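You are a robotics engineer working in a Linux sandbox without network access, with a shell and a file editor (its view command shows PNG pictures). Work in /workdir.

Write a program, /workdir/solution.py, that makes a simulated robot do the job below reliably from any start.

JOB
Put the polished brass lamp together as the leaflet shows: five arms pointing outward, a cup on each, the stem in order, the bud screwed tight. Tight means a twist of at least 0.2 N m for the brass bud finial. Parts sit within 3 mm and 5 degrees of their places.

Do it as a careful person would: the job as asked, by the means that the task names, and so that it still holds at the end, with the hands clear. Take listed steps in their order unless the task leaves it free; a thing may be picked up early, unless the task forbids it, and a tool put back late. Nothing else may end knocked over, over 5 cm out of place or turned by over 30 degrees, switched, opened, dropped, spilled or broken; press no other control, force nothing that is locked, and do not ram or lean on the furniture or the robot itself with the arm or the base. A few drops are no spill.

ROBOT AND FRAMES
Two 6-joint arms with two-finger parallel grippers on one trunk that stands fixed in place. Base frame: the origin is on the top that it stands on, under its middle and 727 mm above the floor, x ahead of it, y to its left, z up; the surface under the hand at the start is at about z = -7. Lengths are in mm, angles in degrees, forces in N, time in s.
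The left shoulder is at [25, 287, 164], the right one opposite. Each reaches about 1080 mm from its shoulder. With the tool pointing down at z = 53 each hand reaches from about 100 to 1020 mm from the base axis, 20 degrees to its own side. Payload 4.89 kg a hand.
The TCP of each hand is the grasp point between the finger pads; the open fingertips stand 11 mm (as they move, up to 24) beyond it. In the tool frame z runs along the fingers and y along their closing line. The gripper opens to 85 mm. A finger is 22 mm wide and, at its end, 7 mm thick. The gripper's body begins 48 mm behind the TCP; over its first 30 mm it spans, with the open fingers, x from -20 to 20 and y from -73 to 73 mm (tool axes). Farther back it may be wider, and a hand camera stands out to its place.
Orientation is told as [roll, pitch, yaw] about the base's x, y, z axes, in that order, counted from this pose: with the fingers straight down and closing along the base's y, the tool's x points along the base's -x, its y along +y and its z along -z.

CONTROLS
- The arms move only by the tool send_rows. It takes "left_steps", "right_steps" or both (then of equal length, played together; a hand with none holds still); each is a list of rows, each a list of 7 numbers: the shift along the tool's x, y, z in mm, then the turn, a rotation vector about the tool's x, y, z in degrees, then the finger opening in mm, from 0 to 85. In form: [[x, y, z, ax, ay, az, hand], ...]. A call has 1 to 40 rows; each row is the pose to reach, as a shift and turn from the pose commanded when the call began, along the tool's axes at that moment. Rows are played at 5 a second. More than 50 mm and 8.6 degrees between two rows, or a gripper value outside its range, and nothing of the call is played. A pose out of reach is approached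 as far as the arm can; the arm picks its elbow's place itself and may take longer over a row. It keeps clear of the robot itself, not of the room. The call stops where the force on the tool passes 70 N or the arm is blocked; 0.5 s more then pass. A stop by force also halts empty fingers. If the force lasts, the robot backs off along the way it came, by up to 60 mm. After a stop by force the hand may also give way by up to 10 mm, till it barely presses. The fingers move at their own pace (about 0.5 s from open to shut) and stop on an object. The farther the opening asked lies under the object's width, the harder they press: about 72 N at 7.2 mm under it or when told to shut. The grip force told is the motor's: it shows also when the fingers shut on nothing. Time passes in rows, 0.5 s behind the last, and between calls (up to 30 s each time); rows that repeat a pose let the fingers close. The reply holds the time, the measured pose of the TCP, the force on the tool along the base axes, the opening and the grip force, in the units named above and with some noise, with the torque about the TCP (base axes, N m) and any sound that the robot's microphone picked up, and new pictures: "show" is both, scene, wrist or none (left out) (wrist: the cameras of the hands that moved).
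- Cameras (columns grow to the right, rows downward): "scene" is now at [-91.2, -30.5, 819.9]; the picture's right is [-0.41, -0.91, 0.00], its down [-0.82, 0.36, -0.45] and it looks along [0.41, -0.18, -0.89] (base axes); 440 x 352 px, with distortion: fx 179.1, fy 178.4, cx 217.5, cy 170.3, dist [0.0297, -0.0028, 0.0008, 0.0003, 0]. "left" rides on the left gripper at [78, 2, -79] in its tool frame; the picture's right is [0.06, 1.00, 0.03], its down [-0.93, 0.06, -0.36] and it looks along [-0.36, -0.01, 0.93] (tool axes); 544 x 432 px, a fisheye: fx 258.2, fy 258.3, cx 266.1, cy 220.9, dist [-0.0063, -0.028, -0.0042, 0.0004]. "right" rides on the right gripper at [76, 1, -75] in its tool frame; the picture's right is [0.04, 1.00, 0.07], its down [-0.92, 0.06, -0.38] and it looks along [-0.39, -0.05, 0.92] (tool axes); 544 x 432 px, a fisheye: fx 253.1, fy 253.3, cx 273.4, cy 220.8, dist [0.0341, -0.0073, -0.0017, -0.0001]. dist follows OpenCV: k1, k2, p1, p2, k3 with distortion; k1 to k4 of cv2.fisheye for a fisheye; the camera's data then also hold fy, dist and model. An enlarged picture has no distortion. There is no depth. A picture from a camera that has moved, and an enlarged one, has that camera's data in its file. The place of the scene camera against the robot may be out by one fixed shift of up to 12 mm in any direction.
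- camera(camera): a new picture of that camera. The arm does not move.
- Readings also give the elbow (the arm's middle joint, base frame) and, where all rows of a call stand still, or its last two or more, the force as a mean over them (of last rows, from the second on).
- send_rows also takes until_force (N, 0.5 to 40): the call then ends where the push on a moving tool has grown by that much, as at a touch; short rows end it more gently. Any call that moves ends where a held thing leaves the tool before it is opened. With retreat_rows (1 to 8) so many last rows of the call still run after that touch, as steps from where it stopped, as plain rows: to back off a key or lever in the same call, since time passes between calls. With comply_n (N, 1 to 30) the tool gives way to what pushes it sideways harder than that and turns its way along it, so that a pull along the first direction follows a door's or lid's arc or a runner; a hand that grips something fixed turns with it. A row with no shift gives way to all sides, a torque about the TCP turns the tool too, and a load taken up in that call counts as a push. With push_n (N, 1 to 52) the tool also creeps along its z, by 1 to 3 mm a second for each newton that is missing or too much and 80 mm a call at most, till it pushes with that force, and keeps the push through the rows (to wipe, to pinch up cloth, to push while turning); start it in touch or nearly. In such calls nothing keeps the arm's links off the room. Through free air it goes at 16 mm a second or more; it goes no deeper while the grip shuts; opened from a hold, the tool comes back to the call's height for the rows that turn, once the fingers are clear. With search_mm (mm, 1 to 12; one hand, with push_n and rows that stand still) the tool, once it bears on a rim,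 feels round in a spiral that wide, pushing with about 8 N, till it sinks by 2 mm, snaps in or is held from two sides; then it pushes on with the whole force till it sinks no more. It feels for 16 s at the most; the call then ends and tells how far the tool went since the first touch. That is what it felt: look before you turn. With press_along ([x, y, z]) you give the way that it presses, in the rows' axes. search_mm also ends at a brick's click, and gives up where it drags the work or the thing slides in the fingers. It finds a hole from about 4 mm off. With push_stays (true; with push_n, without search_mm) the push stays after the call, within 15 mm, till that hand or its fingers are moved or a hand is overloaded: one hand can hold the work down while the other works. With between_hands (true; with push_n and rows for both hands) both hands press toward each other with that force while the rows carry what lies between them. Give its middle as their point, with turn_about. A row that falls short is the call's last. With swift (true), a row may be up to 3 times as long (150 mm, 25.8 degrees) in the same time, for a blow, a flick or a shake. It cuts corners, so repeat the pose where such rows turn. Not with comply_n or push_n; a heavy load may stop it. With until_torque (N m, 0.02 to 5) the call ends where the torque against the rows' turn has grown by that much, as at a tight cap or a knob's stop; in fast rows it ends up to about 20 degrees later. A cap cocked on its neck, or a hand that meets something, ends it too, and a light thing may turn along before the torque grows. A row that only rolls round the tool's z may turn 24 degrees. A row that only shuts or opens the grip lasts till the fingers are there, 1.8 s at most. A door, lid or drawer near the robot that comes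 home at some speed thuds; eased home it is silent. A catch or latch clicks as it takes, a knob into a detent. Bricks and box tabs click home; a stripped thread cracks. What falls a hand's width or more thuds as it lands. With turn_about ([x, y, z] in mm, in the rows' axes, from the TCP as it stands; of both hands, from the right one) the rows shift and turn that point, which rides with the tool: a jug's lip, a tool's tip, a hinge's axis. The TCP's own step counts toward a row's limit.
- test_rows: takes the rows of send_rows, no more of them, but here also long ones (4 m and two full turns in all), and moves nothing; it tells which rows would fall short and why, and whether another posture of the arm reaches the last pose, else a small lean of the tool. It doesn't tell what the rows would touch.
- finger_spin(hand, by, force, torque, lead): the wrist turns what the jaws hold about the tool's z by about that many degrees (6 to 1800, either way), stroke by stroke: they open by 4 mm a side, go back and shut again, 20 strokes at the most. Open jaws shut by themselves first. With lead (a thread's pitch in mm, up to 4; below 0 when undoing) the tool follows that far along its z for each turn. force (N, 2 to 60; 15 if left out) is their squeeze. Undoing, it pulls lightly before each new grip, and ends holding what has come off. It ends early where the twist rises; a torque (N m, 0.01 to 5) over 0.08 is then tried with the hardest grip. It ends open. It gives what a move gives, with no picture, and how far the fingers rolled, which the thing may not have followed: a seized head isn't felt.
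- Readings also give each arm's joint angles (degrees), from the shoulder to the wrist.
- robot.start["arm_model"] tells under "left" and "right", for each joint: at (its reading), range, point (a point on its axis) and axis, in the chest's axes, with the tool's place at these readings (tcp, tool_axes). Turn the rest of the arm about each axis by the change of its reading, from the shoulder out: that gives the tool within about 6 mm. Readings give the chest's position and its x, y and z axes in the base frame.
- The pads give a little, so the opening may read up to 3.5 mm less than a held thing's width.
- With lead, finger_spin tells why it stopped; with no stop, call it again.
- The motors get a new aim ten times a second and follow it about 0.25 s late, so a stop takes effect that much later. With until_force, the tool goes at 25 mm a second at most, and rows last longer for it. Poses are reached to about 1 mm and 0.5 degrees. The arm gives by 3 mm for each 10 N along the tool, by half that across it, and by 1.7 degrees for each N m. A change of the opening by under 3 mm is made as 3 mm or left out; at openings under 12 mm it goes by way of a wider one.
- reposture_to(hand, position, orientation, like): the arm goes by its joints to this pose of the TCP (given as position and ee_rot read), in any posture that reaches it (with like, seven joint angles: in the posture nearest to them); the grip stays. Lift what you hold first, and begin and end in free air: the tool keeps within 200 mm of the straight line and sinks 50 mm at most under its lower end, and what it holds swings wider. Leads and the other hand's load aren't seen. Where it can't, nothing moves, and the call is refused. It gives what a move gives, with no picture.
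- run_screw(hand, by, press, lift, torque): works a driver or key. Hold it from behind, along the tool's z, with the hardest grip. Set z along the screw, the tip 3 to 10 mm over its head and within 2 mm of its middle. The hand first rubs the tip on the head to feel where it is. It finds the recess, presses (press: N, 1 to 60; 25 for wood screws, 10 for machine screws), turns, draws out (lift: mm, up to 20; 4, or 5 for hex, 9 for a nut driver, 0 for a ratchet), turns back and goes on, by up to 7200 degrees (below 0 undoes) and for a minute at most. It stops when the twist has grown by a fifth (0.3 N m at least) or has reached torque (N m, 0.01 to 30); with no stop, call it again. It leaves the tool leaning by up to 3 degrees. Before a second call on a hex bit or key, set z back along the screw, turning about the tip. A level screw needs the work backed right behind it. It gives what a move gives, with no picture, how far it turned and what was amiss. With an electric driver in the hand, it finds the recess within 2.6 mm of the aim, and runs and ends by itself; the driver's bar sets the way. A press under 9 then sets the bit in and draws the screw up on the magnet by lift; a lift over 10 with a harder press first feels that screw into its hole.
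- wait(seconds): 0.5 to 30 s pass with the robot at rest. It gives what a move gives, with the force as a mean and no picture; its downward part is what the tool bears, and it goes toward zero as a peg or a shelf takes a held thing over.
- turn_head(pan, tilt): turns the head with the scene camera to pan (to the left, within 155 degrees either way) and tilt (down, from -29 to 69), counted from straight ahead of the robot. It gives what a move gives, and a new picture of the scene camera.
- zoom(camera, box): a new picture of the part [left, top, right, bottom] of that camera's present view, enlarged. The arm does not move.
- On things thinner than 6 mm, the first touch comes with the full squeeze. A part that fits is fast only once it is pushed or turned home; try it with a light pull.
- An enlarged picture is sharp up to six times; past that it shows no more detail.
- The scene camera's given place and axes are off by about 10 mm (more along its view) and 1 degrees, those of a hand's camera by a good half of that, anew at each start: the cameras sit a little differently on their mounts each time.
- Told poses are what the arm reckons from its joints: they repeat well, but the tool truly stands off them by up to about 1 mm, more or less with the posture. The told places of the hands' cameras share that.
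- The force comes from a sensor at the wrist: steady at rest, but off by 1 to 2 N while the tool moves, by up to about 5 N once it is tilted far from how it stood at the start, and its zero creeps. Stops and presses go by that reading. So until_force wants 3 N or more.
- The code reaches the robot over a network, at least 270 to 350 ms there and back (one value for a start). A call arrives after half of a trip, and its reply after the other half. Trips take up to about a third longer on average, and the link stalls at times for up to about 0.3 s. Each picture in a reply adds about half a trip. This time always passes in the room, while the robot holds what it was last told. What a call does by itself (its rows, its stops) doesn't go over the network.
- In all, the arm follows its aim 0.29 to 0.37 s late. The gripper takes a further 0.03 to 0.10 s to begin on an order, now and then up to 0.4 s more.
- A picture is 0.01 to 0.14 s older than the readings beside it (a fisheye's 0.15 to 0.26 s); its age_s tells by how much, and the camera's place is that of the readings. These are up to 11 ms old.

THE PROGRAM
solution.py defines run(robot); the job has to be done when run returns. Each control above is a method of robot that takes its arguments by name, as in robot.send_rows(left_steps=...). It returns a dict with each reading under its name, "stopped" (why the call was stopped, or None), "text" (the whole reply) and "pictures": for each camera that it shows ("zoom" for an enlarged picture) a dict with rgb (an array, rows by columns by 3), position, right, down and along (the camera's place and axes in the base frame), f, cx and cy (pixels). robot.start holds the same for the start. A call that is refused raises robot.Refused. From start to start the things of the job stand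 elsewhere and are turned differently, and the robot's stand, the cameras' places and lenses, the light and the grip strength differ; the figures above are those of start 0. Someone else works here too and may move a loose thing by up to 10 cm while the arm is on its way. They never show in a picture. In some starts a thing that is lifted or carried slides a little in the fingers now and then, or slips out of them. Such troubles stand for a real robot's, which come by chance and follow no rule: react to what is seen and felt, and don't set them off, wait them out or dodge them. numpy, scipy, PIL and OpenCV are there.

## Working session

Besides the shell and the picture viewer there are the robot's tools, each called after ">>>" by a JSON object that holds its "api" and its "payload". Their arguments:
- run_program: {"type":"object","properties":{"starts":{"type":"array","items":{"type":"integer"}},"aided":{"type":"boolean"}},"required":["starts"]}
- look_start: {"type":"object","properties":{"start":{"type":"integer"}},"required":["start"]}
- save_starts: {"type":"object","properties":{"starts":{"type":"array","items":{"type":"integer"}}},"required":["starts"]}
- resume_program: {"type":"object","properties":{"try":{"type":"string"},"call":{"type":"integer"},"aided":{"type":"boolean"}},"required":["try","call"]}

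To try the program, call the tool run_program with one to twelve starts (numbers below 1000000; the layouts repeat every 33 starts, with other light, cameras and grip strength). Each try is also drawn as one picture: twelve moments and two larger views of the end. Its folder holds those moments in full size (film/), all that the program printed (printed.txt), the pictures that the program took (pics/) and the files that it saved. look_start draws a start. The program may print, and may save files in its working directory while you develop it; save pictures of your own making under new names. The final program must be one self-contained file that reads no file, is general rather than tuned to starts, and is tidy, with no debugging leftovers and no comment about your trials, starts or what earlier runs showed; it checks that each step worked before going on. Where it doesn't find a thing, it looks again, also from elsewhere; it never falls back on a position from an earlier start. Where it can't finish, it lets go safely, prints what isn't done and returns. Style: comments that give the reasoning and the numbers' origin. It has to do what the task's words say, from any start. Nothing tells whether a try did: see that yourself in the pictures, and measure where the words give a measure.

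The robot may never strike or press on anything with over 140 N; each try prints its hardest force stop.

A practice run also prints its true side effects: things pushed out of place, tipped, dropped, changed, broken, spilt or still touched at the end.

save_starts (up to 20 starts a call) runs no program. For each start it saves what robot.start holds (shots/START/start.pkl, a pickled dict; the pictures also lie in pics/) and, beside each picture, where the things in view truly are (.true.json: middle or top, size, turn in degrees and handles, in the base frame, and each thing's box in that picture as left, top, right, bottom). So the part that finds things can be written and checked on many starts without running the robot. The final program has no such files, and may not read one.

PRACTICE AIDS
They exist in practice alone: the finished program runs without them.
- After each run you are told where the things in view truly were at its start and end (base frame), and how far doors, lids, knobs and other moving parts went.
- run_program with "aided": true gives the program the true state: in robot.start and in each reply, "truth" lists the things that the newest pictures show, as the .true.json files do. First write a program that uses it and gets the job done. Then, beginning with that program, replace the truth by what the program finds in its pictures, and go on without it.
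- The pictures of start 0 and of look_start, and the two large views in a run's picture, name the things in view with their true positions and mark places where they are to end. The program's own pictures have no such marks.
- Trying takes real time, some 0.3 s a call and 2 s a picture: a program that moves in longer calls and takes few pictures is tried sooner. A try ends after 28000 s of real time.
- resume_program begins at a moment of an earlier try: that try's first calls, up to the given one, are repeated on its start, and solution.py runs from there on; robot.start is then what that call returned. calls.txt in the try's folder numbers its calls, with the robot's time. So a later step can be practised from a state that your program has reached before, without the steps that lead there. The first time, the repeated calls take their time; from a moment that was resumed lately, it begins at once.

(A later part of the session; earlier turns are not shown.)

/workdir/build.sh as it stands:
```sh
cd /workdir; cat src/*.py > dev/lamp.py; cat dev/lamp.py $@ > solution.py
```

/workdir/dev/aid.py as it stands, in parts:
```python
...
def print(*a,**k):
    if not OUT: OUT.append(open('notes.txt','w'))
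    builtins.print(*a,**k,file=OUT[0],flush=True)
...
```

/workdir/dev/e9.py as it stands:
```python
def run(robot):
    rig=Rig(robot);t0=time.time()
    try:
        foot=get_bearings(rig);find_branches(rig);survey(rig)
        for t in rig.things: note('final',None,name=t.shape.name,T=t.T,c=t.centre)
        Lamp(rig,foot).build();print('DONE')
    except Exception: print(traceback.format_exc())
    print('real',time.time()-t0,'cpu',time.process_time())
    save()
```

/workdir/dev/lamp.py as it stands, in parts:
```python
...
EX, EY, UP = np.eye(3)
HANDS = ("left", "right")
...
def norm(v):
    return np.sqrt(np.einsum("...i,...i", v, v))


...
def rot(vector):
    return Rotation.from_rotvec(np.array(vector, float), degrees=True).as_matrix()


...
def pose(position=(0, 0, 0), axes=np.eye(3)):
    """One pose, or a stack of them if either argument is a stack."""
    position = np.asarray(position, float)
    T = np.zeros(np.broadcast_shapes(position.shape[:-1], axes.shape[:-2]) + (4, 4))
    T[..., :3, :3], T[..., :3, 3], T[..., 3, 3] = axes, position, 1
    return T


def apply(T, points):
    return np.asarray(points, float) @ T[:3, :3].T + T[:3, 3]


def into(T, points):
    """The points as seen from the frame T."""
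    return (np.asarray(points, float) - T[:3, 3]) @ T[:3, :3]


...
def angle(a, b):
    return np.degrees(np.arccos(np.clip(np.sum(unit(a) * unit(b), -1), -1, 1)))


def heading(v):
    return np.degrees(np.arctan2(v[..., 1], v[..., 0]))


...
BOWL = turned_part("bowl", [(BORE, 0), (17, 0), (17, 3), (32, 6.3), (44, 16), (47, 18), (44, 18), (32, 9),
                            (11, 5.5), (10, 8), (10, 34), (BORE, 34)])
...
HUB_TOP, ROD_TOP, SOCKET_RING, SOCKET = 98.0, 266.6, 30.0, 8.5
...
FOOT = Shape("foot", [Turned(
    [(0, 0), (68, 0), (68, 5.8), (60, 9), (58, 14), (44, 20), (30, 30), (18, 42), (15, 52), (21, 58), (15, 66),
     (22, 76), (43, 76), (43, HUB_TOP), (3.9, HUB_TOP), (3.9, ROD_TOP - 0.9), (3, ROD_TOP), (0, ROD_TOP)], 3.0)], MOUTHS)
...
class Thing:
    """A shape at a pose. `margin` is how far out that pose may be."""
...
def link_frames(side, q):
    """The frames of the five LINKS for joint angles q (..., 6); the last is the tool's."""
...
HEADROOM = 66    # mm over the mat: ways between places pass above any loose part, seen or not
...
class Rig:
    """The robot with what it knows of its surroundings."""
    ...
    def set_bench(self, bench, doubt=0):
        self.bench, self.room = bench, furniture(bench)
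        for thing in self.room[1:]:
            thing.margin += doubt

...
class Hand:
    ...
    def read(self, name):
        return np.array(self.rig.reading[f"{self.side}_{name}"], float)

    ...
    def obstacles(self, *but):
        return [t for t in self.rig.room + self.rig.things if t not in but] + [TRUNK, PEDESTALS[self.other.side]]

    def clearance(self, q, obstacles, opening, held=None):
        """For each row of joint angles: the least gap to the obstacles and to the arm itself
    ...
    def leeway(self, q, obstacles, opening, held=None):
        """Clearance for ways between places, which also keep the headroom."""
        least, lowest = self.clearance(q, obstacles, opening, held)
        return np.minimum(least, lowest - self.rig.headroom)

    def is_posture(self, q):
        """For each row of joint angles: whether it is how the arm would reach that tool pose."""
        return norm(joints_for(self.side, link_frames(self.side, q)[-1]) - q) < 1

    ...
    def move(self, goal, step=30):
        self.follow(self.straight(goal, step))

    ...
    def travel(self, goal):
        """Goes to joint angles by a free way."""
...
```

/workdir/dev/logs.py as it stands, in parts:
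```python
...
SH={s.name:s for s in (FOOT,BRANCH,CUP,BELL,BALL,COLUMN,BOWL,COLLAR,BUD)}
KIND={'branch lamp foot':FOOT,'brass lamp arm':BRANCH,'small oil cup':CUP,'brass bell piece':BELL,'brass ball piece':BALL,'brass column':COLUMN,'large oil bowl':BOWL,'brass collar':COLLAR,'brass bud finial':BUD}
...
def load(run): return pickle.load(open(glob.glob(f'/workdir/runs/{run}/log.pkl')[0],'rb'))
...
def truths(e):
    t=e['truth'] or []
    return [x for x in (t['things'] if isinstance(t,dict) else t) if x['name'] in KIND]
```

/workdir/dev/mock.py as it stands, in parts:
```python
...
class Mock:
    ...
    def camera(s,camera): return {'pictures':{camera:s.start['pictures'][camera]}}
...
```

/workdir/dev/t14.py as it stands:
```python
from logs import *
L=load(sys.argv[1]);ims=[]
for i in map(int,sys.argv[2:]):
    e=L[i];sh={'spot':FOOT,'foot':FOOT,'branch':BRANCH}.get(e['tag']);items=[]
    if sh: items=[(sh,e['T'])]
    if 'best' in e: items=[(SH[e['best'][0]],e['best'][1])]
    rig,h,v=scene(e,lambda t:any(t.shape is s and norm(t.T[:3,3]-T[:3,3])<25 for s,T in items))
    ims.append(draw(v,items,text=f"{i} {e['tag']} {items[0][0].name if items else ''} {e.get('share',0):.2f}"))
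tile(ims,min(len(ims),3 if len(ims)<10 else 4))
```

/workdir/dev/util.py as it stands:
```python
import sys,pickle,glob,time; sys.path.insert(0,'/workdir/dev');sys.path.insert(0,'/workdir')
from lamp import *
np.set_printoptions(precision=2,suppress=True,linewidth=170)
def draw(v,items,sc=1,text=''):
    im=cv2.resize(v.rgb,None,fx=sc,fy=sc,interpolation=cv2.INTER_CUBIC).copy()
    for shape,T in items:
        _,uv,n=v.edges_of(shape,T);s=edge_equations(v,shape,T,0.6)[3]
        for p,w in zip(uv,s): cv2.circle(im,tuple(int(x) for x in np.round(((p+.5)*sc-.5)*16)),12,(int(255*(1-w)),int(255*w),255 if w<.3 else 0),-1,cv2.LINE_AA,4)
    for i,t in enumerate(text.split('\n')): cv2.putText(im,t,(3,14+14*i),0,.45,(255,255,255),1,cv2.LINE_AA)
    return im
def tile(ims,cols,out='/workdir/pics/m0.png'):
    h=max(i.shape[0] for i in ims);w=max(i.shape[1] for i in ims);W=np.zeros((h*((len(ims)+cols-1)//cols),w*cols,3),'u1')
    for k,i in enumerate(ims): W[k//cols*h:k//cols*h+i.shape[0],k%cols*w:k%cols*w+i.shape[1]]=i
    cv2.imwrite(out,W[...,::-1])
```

View /workdir/runs/018_start53/z.png

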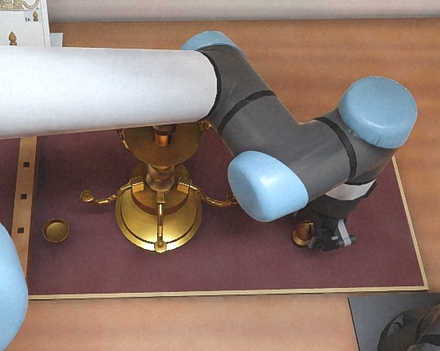

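```bash
cd /workdir && python3 - <<'E'
import pickle
s=pickle.load(open('shots/20/start.pkl','rb'))
for side in ('left',):
    m=s['arm_model'][side]
    print(m)
E
grep -l "leant" runs/*/notes.txt runs/*/printed.txt | head
```

```text
{'at': [-8.23, -1.34, 0.0, 87.2, 85.8, 90.04, -8.1], 'range': [[-170.0, 170.0], [-95.0, 112.0], [0.0, 0.0], [2.0, 164.0], [-66.0, 273.0], [-170.0, 170.0], [-175.0, 175.0]], 'point': [[60.0, 420.0, 0.0], [79.8, 283.4, 0.0], [79.8, 283.4, 0.0], [51.1, 411.6, 424.9], [438.1, 467.6, 453.2], [456.3, 341.9, 453.2], [555.1, 356.3, 353.1]], 'axis': [[0.0, 0.0, -1.0], [-0.1432, 0.9897, 0.0], [0.0, 0.0, 0.0], [-0.1432, 0.9897, 0.0], [0.1432, -0.9897, 0.0], [0.9897, 0.1432, -0.0011], [0.0012, -0.0006, 1.0]], 'slides': [False, False, False, False, False, False, False], 'tcp': [555.0, 356.4, 211.1], 'tool_axes': [[-1.0, -0.0023, 0.0012], [-0.0023, 1.0, 0.0006], [-0.0012, 0.0006, -1.0]]}
runs/018_start53/printed.txt
```

```bash
cd /workdir && cat > dev/e10.py <<'E'
from scipy.optimize import least_squares
def run(robot):
    st=dict(robot.start);st['pictures']={h:robot.camera(camera=h)['pictures'][h] for h in HANDS}
    class R:
        start=st;Refused=robot.Refused
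        def __getattr__(s,n): return getattr(robot,n)
    rig=Rig(R());h=rig.hands[0]
    rig.set_bench(pose((330,192,4.9),rot(-1.3*UP)));rig.headroom=HEADROOM
    foot=Thing(FOOT,pose((309.5,-53.5,4.9)));rig.things=[foot,Thing(BOWL,pose((309.5,-53.5,209)))]
    tip=apply(foot.T,ROD_TOP*UP)
    def q_for(k,local,dz,pitch):
        full=lambda x:np.array([x[0],x[1],x[2],x[1]+x[2]-pitch,90,0])
        s=least_squares(lambda x:apply(link_frames('left',full(x))[k],local)-tip-dz*UP,[63,35,90])
        return full(s.x)
    for k,local,pitch in [(2,(0,7,350),-70),(2,(0,-20,350),-70),(2,(0,35,340),-70),(2,(0,7,250),-70),(2,(0,7,392),-70),(2,(0,70,392),-70),(2,(0,134,392),-80),(3,(60,0,0),-90),(3,(100,0,0),0-20),(4,(0,0,-160),-90)]:
        try:
            q=q_for(k,local,130,pitch)
            if h.leeway(q[None],h.obstacles(),42)[0]<5 or not h.is_posture(q[None])[0]: builtins.print('skip',k,local,q);continue
            h.travel(q)
            for dz in range(105,20,-3):
                q=q_for(k,local,dz,pitch)
                if h.clearance(q[None],h.obstacles(foot),42)[0][0]<0: builtins.print('other');break
                h.move(link_frames('left',q)[-1])
                l=[x for x in rig.reading['text'].split('\n') if 'leant' in x]
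                if l or norm(h.read('ft_force'))>12:
                    builtins.print(k,local,dz,l,h.read('ft_force'),[into(f,tip).round() for f in link_frames('left',h.q)[2:]]);break
            else: builtins.print(k,local,'nothing')
            h.move(link_frames('left',q_for(k,local,130,pitch))[-1])
        except Trouble as t: builtins.print(k,local,t);break
E
sh build.sh dev/aid.py dev/e10.py
```

```text
(no output)
```

>>> {"api": "resume_program", "payload": {"try": "017_start53", "call": 300, "aided": true}}

```text
start 53: the program ran to its end; ended at 882 s after 138 calls; force stops 0; side effects: lamp foot is still touched; picture: runs/019_start53/film.png
truly, at the start (base frame, mm): branch lamp foot middle [310.0, -53.0, 138.0], turned 50.0 degrees; brass lamp arm middle [218.0, 195.0, 42.0], turned 89.0 degrees; brass lamp arm middle [274.0, 193.0, 42.0], turned 89.0 degrees; brass lamp arm middle [330.0, 192.0, 42.0], turned 89.0 degrees; brass lamp arm middle [386.0, 190.0, 42.0], turned 89.0 degrees; brass lamp arm middle [442.0, 189.0, 42.0], turned 89.0 degrees; small oil cup middle [207.0, 404.0, 12.0], turned -69.0 degrees; small oil cup middle [274.0, 103.0, 18.0], turned -118.0 degrees; small oil cup middle [311.0, 281.0, 18.0], turned 129.0 degrees; small oil cup middle [418.0, 348.0, 18.0], turned 100.0 degrees; small oil cup middle [330.0, 362.0, 18.0], turned 169.0 degrees; brass bell piece middle [204.0, -383.0, 18.0], turned -9.0 degrees; brass ball piece middle [492.0, -109.0, 10.0], turned 146.0 degrees; brass column middle [122.0, -253.0, 11.0], turned -92.0 degrees; large oil bowl middle [372.0, -403.0, 22.0], turned 40.0 degrees; brass collar middle [377.0, -268.0, 13.0], turned 134.0 degrees
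truly, at the end (base frame, mm): branch lamp foot middle [310.0, -53.0, 138.0], turned 50.0 degrees; brass lamp arm middle [369.0, -16.0, 107.0], turned 32.0 degrees; brass lamp arm middle [364.0, -97.0, 107.0], turned -40.0 degrees; brass lamp arm middle [284.0, -118.0, 107.0], turned -112.0 degrees; brass lamp arm middle [241.0, -49.0, 107.0], turned 176.0 degrees; brass lamp arm middle [292.0, 14.0, 107.0], turned 104.0 degrees; small oil cup middle [207.0, 404.0, 12.0], turned -69.0 degrees; small oil cup middle [274.0, 103.0, 18.0], turned -118.0 degrees; small oil cup middle [311.0, 281.0, 18.0], turned 129.0 degrees; small oil cup middle [418.0, 348.0, 18.0], turned 100.0 degrees; small oil cup middle [330.0, 362.0, 18.0], turned 169.0 degrees; brass bell piece middle [310.0, -54.0, 116.0], turned -134.0 degrees; brass ball piece middle [310.0, -53.0, 143.0], turned 149.0 degrees; large oil bowl middle [310.0, -54.0, 226.0], turned 106.0 degrees; brass bud finial middle [252.0, -267.0, 37.0], turned 36.0 degrees
2 (0, 7, 350) 69 ['the left forearm leant on something, up to 12 N'] [ 2.5 -2.4 -0.4] [array([ 60.,   8., 386.]), array([ -58., -126.,   17.]), array([ 158.,  126., -260.])]
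2 (0, -20, 350) 63 ['the left forearm leant on something, up to 11 N'] [ 2.7 -2.4 -0.1] [array([ 55., -19., 383.]), array([ -52., -153.,   19.]), array([ 153.,  153., -261.])]
2 (0, 35, 340) 60 ['the left forearm leant on something, up to 6 N'] [ 2.4 -2.6 -0.5] [array([ 52.,  35., 372.]), array([-47., -99.,  30.]), array([ 147.,   99., -272.])]
other
2 (0, 7, 392) 63 ['the left forearm leant on something, up to 8 N'] [ 2.6 -2.5 -0.1] [array([ 55.,   7., 425.]), array([ -60., -127.,  -22.]), array([ 160.,  127., -220.])]
2 (0, 70, 392) 39 ['the left forearm leant on something, up to 14 N'] [ 1.9 -2.9 -1. ] [array([ 34.,  70., 414.]), array([-38., -64., -13.]), array([ 138.,   64., -229.])]
2 (0, 134, 392) 54 ['the left forearm leant on something, up to 37 N'] [ 2.2 -2.5 -1.2] [array([ 48., 134., 424.]), array([-57.,   0., -10.]), array([ 157.,   -0., -232.])]
3 (60, 0, 0) the left arm stopped in row 2 (left hand): the arm was blocked (forearm on something outside); the commanded pose is now the measured one
```

```bash
cd /workdir && python3 - <<'E'
s=open('dev/e10.py').read()
s=s.replace("def q_for(k,local,dz,pitch):","def q_for(k,local,dz,pitch):\n        pitch,q5=pitch")
s=s.replace("-pitch,90,0]","-pitch,q5,0]").replace("'left'","h.side")
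import re
i=s.index("[(2,(0,7,350)");j=s.index(":\n        try")
s=s[:i]+"[(3,(0,0,0),(0,20)),(3,(50,0,0),(0,20)),(3,(100,0,0),(0,20)),(4,(0,0,-275),(90,20)),(4,(0,0,-242),(90,20)),(4,(0,0,-190),(90,20)),(4,(0,0,-160),(90,20)),(2,(0,7,200),(-120,90)),(2,(0,7,100),(-120,90))]"+s[j:]
s=s.replace("range(105,20,-3)","range(90,20,-3)")
open('dev/e10.py','w').write(s)
E
sh build.sh dev/aid.py dev/e10.py
```

```text
(no output)
```

>>> {"api": "resume_program", "payload": {"try": "017_start53", "call": 300, "aided": false}}

```text
start 53: the program ran to its end; ended at 873 s after 129 calls; force stops 0; side effects: none; picture: runs/020_start53/film.png
truly, at the start (base frame, mm): branch lamp foot middle [310.0, -53.0, 138.0], turned 50.0 degrees; brass lamp arm middle [218.0, 195.0, 42.0], turned 89.0 degrees; brass lamp arm middle [274.0, 193.0, 42.0], turned 89.0 degrees; brass lamp arm middle [330.0, 192.0, 42.0], turned 89.0 degrees; brass lamp arm middle [386.0, 190.0, 42.0], turned 89.0 degrees; brass lamp arm middle [442.0, 189.0, 42.0], turned 89.0 degrees; small oil cup middle [207.0, 404.0, 12.0], turned -69.0 degrees; small oil cup middle [274.0, 103.0, 18.0], turned -118.0 degrees; small oil cup middle [311.0, 281.0, 18.0], turned 129.0 degrees; small oil cup middle [418.0, 348.0, 18.0], turned 100.0 degrees; small oil cup middle [330.0, 362.0, 18.0], turned 169.0 degrees; brass bell piece middle [204.0, -383.0, 18.0], turned -9.0 degrees; brass ball piece middle [492.0, -109.0, 10.0], turned 146.0 degrees; brass column middle [122.0, -253.0, 11.0], turned -92.0 degrees; large oil bowl middle [372.0, -403.0, 22.0], turned 40.0 degrees; brass collar middle [377.0, -268.0, 13.0], turned 134.0 degrees
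truly, at the end (base frame, mm): branch lamp foot middle [312.0, -54.0, 138.0], turned 50.0 degrees; brass lamp arm middle [371.0, -16.0, 107.0], turned 32.0 degrees; brass lamp arm middle [366.0, -98.0, 107.0], turned -40.0 degrees; brass lamp arm middle [287.0, -118.0, 107.0], turned -112.0 degrees; brass lamp arm middle [243.0, -49.0, 107.0], turned 176.0 degrees; brass lamp arm middle [295.0, 14.0, 107.0], turned 104.0 degrees; small oil cup middle [207.0, 404.0, 12.0], turned -69.0 degrees; small oil cup middle [274.0, 103.0, 18.0], turned -118.0 degrees; small oil cup middle [311.0, 281.0, 18.0], turned 129.0 degrees; small oil cup middle [418.0, 348.0, 18.0], turned 100.0 degrees; small oil cup middle [330.0, 362.0, 18.0], turned 169.0 degrees; brass bell piece middle [313.0, -54.0, 116.0], turned -134.0 degrees; brass ball piece middle [313.0, -53.0, 143.0], turned 149.0 degrees; large oil bowl middle [313.0, -54.0, 226.0], turned 105.0 degrees; brass bud finial middle [252.0, -267.0, 37.0], turned 36.0 degrees; brass lamp board middle [324.0, -38.0, 18.0], turned -91.0 degrees
3 (0, 0, 0) 39 ['the left forearm leant on something, up to 9 N'] [3.2 1.3 3.6] [array([ 30., 134., 415.]), array([  1.,   0., -38.]), array([  99.,   37., -229.])]
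3 (50, 0, 0) 33 ['the left forearm leant on something, up to 19 N'] [2.6 1.1 3.3] [array([ -3., 134., 452.]), array([ 49.,   0., -35.]), array([  51.,   33., -230.])]
3 (100, 0, 0) 39 ['the left wrist leant on something, up to 14 N'] [3.  1.3 3.6] [array([-38., 134., 493.]), array([100.,   0., -41.]), array([  -0.,   39., -228.])]
4 (0, 0, -275) 36 ['the left wrist leant on something, up to 9 N'] [3.4 3.7 4.7] [array([121., 103., 457.]), array([137., -31.,  12.]), array([ -37.,   -1., -275.])]
4 (0, 0, -242) 36 ['the left wrist leant on something, up to 8 N'] [3.2 3.9 5. ] [array([127., 134., 446.]), array([139.,   0.,  -0.]), array([ -39.,   -0., -242.])]
4 (0, 0, -190) the left arm stopped in row 2 (left hand): the arm was blocked (hand on something outside); the commanded pose is now the measured one
```

```bash
cd /workdir && tail -n 26 runs/020_start53/calls.txt | awk '{printf "%s:%s ", $1,$2}'; cat dev/e9.py | head -3
```

```text
404:837.3 405:838.6 406:840.6 407:842.1 408:843.7 409:845.0 410:846.4 411:847.7 412:849.1 413:850.4 414:851.8 415:853.1 416:854.5 417:855.8 418:857.2 419:858.5 420:859.9 421:861.2 422:862.5 423:863.9 424:865.2 425:866.6 426:868.0 427:869.5 428:870.9 429:873.2 def run(robot):
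    rig=Rig(robot);t0=time.time()
    try:
```

```bash
cd /workdir && grep -v -E " (glint|whole|recognise|final|branch|foot|spot) " runs/017_start39/notes.txt | awk '/peck/{n++; if(n>2) next} !/peck/{n=0} {print}' | cut -c1-200 | sed -n 4,62p
```

```text
58 119s lamp best=foot [261.8 510.0 1.1 t0.0 h-10.8] moved=[-1.20 -0.17 0.08] share=0.699 n=556
59 125s gripped gap=8.1 F=[-0.50 -0.30 0.50] off=[0.47 -0.01 0.21]
60 127s lifted F=[-0.20 0.40 -22.10] z=4.89
61 145s refound best=foot [427.9 447.8 1.1 t0.0 h-83.1] moved=[0.23 1.09 0.03] share=0.621
62 145s pick side=left part=ball T=[543.3 555.6 21.7 t152.3 h-173.8] out=[0.00 0.00 90.00] cost=214
63 151s again best=ball [546.4 556.0 -6.7 t2.9 h-59.1] moved=[-0.47 -0.89 -0.07] share=0.887 in_view=1
64 160s gripped gap=37.5 F=[1.90 0.50 -1.00] off=[-0.38 0.36 -0.70]
65 172s held best=ball [390.7 2.2 82.2 t0.3 h179.9] moved=[-0.52 0.98 0.38] turn=[-0.10 -0.27 0.06] share=0.866 plain=0.866 gap=[37.30]
66 186s pick side=left part=arm T=[465.7 695.6 67.2 t153.9 h75.1] out=[0.00 0.00 75.00] cost=301
67 194s again best=arm [463.9 686.2 37.6 t3.9 h75.8] moved=[0.35 0.88 -0.02] share=0.624 in_view=0.975
68 202s gripped gap=12 F=[-2.40 1.30 2.40] off=[0.20 -0.17 -0.47]
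69 214s held best=arm [403.8 436.1 137.0 t0.4 h-155.4] moved=[0.18 -0.33 7.82] turn=[0.58 -0.34 0.24] share=0.625 plain=0.522 gap=[12.00]
70 216s held best=arm [400.5 435.2 142.6 t1.5 h-155.2] moved=[0.41 0.30 -0.03] turn=[0.22 1.55 0.06] share=0.638 plain=0.638 gap=[12.00]
71 216s lamp best=foot [428.4 448.7 1.3 t0.0 h-82.7] moved=[0.52 0.90 0.16] share=0.743 n=422
72 224s peck height=0.574 entry=17 offset=[0.00 0.00 0.00] F=[3.50 2.40 9.40] at=[1.65 0.42]
73 231s placed best=arm [401.1 435.9 98.7 t0.4 h-155.1] moved=[-0.19 -0.02 -0.54] share=0.614 n=162
74 231s pick side=left part=arm T=[519.8 681.4 66.7 t154.9 h75.1] out=[0.00 0.00 75.00] cost=248
75 238s again best=arm [518.1 672.5 37.5 t3.9 h75.8] moved=[0.30 0.92 -0.02] share=0.63 in_view=0.988
76 246s gripped gap=12 F=[-1.40 0.90 1.90] off=[0.02 -0.41 0.25]
77 253s held best=arm [411.0 466.9 140.6 t3.3 h133.3] moved=[-2.51 -0.26 6.14] turn=[0.10 -3.21 -0.19] share=0.698 plain=0.525 gap=[12.00]
78 256s held best=arm [407.4 470.8 144.3 t0.4 h133.0] moved=[0.08 -0.20 -0.38] turn=[-0.20 -0.02 0.32] share=0.583 plain=0.583 gap=[12.00]
79 256s lamp best=foot [428.5 447.8 1.4 t0.0 h-82.9] moved=[0.09 -0.87 0.09] share=0.704 n=365
80 261s peck height=16.2 entry=17 offset=[0.00 0.00 0.00] F=[0.10 0.10 1.10] at=[0.10 0.05]
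81 266s peck height=16.1 entry=17 offset=[1.80 0.00 0.00] F=[0.40 -0.10 0.80] at=[-0.20 0.15]
Trouble: the arm does not go down to its seat.
92 322s held best=arm [408.1 470.4 144.1 t0.2 h132.9] moved=[0.33 0.11 -0.39] turn=[-0.20 -0.02 0.28] share=0.597 plain=0.597 gap=[12.00]
93 322s lamp best=foot [428.4 448.0 1.5 t0.0 h-82.8] moved=[-0.15 0.16 0.10] share=0.699 n=352
94 327s peck height=16.3 entry=17 offset=[0.00 0.00 0.00] F=[0.40 0.20 0.90] at=[-0.02 0.27]
95 332s peck height=16.3 entry=17 offset=[1.80 0.00 0.00] F=[0.00 0.00 0.50] at=[-0.02 0.07]
Trouble: the arm does not go down to its seat.
106 388s held best=arm [407.9 470.2 144.5 t0.1 h133.3] moved=[-0.10 0.31 -0.06] turn=[0.13 -0.17 -0.00] share=0.694 plain=0.694 gap=[12.00]
107 388s lamp best=foot [428.4 448.2 1.5 t0.0 h-82.6] moved=[-0.00 0.18 0.04] share=0.73 n=359
108 394s peck height=16.4 entry=17 offset=[0.00 0.00 0.00] F=[-0.20 0.60 0.50] at=[0.32 -0.18]
109 399s peck height=16.3 entry=17 offset=[1.80 0.00 0.00] F=[0.30 0.80 0.80] at=[0.12 0.02]
Trouble: the arm does not go down to its seat.
120 456s held best=arm [407.0 470.5 145.1 t0.2 h133.2] moved=[0.65 -0.22 -0.73] turn=[-0.05 0.21 -0.16] share=0.717 plain=0.605 gap=[12.00]
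121 456s lamp best=foot [428.6 447.9 1.6 t0.0 h-82.8] moved=[0.18 -0.25 0.11] share=0.717 n=364
122 461s peck height=16.6 entry=17 offset=[0.00 0.00 0.00] F=[0.50 -0.20 1.10] at=[0.33 0.43]
123 466s peck height=16.6 entry=17 offset=[1.80 0.00 0.00] F=[0.60 0.00 0.90] at=[0.13 0.53]
Trouble: the arm does not go down to its seat.
134 522s held best=arm [408.3 469.9 144.4 t0.3 h133.4] moved=[0.07 -0.02 0.38] turn=[-0.02 -0.24 0.02] share=0.707 plain=0.707 gap=[12.00]
135 522s lamp best=foot [428.3 448.3 1.6 t0.0 h-82.5] moved=[-0.30 0.33 0.01] share=0.725 n=371
136 528s peck height=16.5 entry=17 offset=[0.00 0.00 0.00] F=[0.00 0.50 1.20] at=[0.51 0.05]
137 532s peck height=16.4 entry=17 offset=[1.80 0.00 0.00] F=[-0.20 0.50 1.40] at=[0.11 -0.15]
Trouble: the arm does not go down to its seat.
148 588s held best=arm [408.3 469.5 145.0 t0.1 h133.6] moved=[-0.32 0.12 0.28] turn=[0.09 -0.03 0.13] share=0.703 plain=0.703 gap=[12.00]
149 588s lamp best=foot [428.5 448.0 1.7 t0.0 h-82.6] moved=[0.26 -0.24 0.02] share=0.742 n=373
150 594s peck height=16.5 entry=17 offset=[0.00 0.00 0.00] F=[0.10 0.40 0.90] at=[0.53 0.23]
151 599s peck height=16.4 entry=17 offset=[1.80 0.00 0.00] F=[-0.10 0.20 0.70] at=[-0.27 0.63]
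Trouble: the arm does not go down to its seat.
162 654s held best=arm [405.9 472.2 145.9 t1.5 h133.4] moved=[2.06 -0.09 -2.97] turn=[0.13 1.15 -0.17] share=0.743 plain=0.613 gap=[12.00]
163 657s held best=arm [407.9 470.4 144.6 t0.3 h133.3] moved=[0.09 0.13 -0.33] turn=[0.15 0.35 0.04] share=0.661 plain=0.661 gap=[12.00]
164 657s lamp best=foot [428.5 448.0 1.7 t0.0 h-82.6] moved=[-0.03 0.00 0.07] share=0.727 n=374
165 664s peck height=0.605 entry=17 offset=[0.00 0.00 0.00] F=[-0.30 -0.40 11.20] at=[0.68 0.29]
166 670s placed best=arm [408.2 470.1 99.4 t1.6 h133.1] moved=[0.34 0.21 -0.31] share=0.622 n=159
167 670s pick side=left part=arm T=[412.0 709.2 67.2 t153.9 h75.5] out=[0.00 0.00 75.00] cost=242
168 674s again best=arm [409.5 699.9 37.6 t4.0 h75.9] moved=[-0.16 0.88 -0.01] share=0.602 in_view=0.976
169 682s gripped gap=12 F=[-2.10 0.90 2.60] off=[-0.30 -0.41 0.48]
170 695s held best=arm [431.3 421.9 142.7 t3.5 h-82.8] moved=[-1.29 0.01 5.45] turn=[-0.08 -3.51 0.18] share=0.637 plain=0.551 gap=[12.00]
```

```bash
cd /workdir && grep -E "^(8[0-9]|9[01]|15[0-9]|16[01]) " runs/017_start39/notes.txt | cut -c1-120; cat > dev/t22.py <<'E'
from logs import *
L=load(sys.argv[1])
for i in map(int,sys.argv[2:]):
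    e=L[i];s=SH[e['best'][0]];c=apply(e['best'][1],s.centre)
    t=min([t for t in truths(e) if KIND[t['name']] is s],key=lambda t:norm(t['centre']-c),default=None)
    print(i,e['tag'],c,heading(e['best'][1][:,0]).round(1),angle(e['best'][1][:3,2],UP).round(1),t and {k:t[k] for k in ('centre','yaw','tilt')})
E
python3 dev/t22.py 017_start39 70 71 73 75 77 78 79 92 106 162 163 164 166; python3 dev/t14.py 017_start39 70 78 79 162 163 166
```

```text
80 261s peck height=16.2 entry=17 offset=[0.00 0.00 0.00] F=[0.10 0.10 1.10] at=[0.10 0.05]
81 266s peck height=16.1 entry=17 offset=[1.80 0.00 0.00] F=[0.40 -0.10 0.80] at=[-0.20 0.15]
82 271s peck height=16.1 entry=17 offset=[0.90 1.56 0.00] F=[0.30 -0.10 0.60] at=[0.10 0.49]
83 276s peck height=16.2 entry=17 offset=[-0.90 1.56 0.00] F=[0.10 0.30 0.50] at=[0.20 -0.11]
84 280s peck height=16.1 entry=17 offset=[-1.80 0.00 0.00] F=[0.20 0.50 0.80] at=[0.30 0.55]
85 285s peck height=16.1 entry=17 offset=[-0.90 -1.56 0.00] F=[0.30 0.10 0.20] at=[-0.20 0.31]
86 290s peck height=16.1 entry=17 offset=[0.90 -1.56 0.00] F=[0.10 -0.20 0.80] at=[0.60 0.11]
87 296s peck height=16.2 entry=17 offset=[3.40 0.00 0.00] F=[0.10 -0.10 0.70] at=[-0.20 -0.15]
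88 300s peck height=16.3 entry=17 offset=[1.70 2.94 0.00] F=[0.40 -0.30 0.90] at=[0.30 0.21]
89 305s peck height=16.2 entry=17 offset=[-1.70 2.94 0.00] F=[0.30 -0.10 0.80] at=[-0.20 0.31]
90 310s peck height=16.1 entry=17 offset=[-3.40 0.00 0.00] F=[-0.10 0.10 1.00] at=[0.70 0.45]
91 315s peck height=16.2 entry=17 offset=[-1.70 -2.94 0.00] F=[0.10 0.10 0.90] at=[0.00 0.50]
150 594s peck height=16.5 entry=17 offset=[0.00 0.00 0.00] F=[0.10 0.40 0.90] at=[0.53 0.23]
151 599s peck height=16.4 entry=17 offset=[1.80 0.00 0.00] F=[-0.10 0.20 0.70] at=[-0.27 0.63]
152 604s peck height=16.3 entry=17 offset=[0.90 1.56 0.00] F=[0.30 0.10 0.80] at=[0.33 -0.13]
153 609s peck height=16.5 entry=17 offset=[-0.90 1.56 0.00] F=[0.20 0.50 1.00] at=[0.23 0.37]
154 614s peck height=16.1 entry=17 offset=[-1.80 0.00 0.00] F=[0.10 0.20 0.70] at=[0.13 0.43]
155 618s peck height=16.3 entry=17 offset=[-0.90 -1.56 0.00] F=[-0.30 -0.10 0.80] at=[0.53 0.29]
156 623s peck height=16.2 entry=17 offset=[0.90 -1.56 0.00] F=[-0.20 0.10 0.70] at=[0.13 0.29]
157 628s peck height=16.3 entry=17 offset=[3.40 0.00 0.00] F=[0.30 0.50 1.20] at=[-0.27 0.63]
158 633s peck height=16.3 entry=17 offset=[1.70 2.94 0.00] F=[0.40 -0.20 1.20] at=[0.13 0.59]
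159 638s peck height=16.4 entry=17 offset=[-1.70 2.94 0.00] F=[0.60 0.20 0.70] at=[0.23 0.09]
160 643s peck height=16.1 entry=17 offset=[-3.40 0.00 0.00] F=[-0.10 -0.10 0.80] at=[0.73 0.13]
161 648s peck height=16.4 entry=17 offset=[-1.70 -2.94 0.00] F=[0.00 -0.10 1.00] at=[0.03 0.48]
70 held [364.91 418.67 148.67] -155.2 1.5 {'centre': [363.0, 417.0, 153.0], 'yaw': -155.0, 'tilt': 2}
71 lamp [428.45 448.72 134.59] -82.7 0.0 {'centre': [429.0, 448.0, 135.0], 'yaw': 79.0, 'tilt': 0}
73 placed [365.51 419.23 104.06] -155.1 0.4 {'centre': [365.0, 419.0, 108.0], 'yaw': -155.0, 'tilt': 4}
75 again [527.75 710.89  39.96] 75.8 3.9 {'centre': [528.0, 711.0, 38.0], 'yaw': 76.0, 'tilt': 4}
77 held [383.77 495.63 143.42] 133.3 3.3 {'centre': [381.0, 499.0, 145.0], 'yaw': 133.0, 'tilt': 2}
78 held [380.45 499.44 149.55] 133.0 0.4 {'centre': [378.0, 502.0, 151.0], 'yaw': 133.0, 'tilt': 1}
79 lamp [428.53 447.85 134.68] -82.9 0.0 {'centre': [429.0, 448.0, 135.0], 'yaw': 79.0, 'tilt': 0}
92 held [381.2  499.15 149.12] 132.9 0.2 {'centre': [379.0, 502.0, 151.0], 'yaw': 133.0, 'tilt': 1}
106 held [380.86 498.74 149.5 ] 133.3 0.1 {'centre': [378.0, 501.0, 151.0], 'yaw': 133.0, 'tilt': 1}
162 held [378.92 500.65 151.9 ] 133.4 1.5 {'centre': [378.0, 501.0, 151.0], 'yaw': 133.0, 'tilt': 2}
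163 held [380.81 498.98 149.85] 133.3 0.3 {'centre': [380.0, 499.0, 149.0], 'yaw': 133.0, 'tilt': 0}
164 lamp [428.49 448.03 135.03] -82.6 0.0 {'centre': [429.0, 448.0, 135.0], 'yaw': 79.0, 'tilt': 0}
166 placed [381.24 498.85 103.46] 133.1 1.6 {'centre': [381.0, 499.0, 103.0], 'yaw': 133.0, 'tilt': 2}
```

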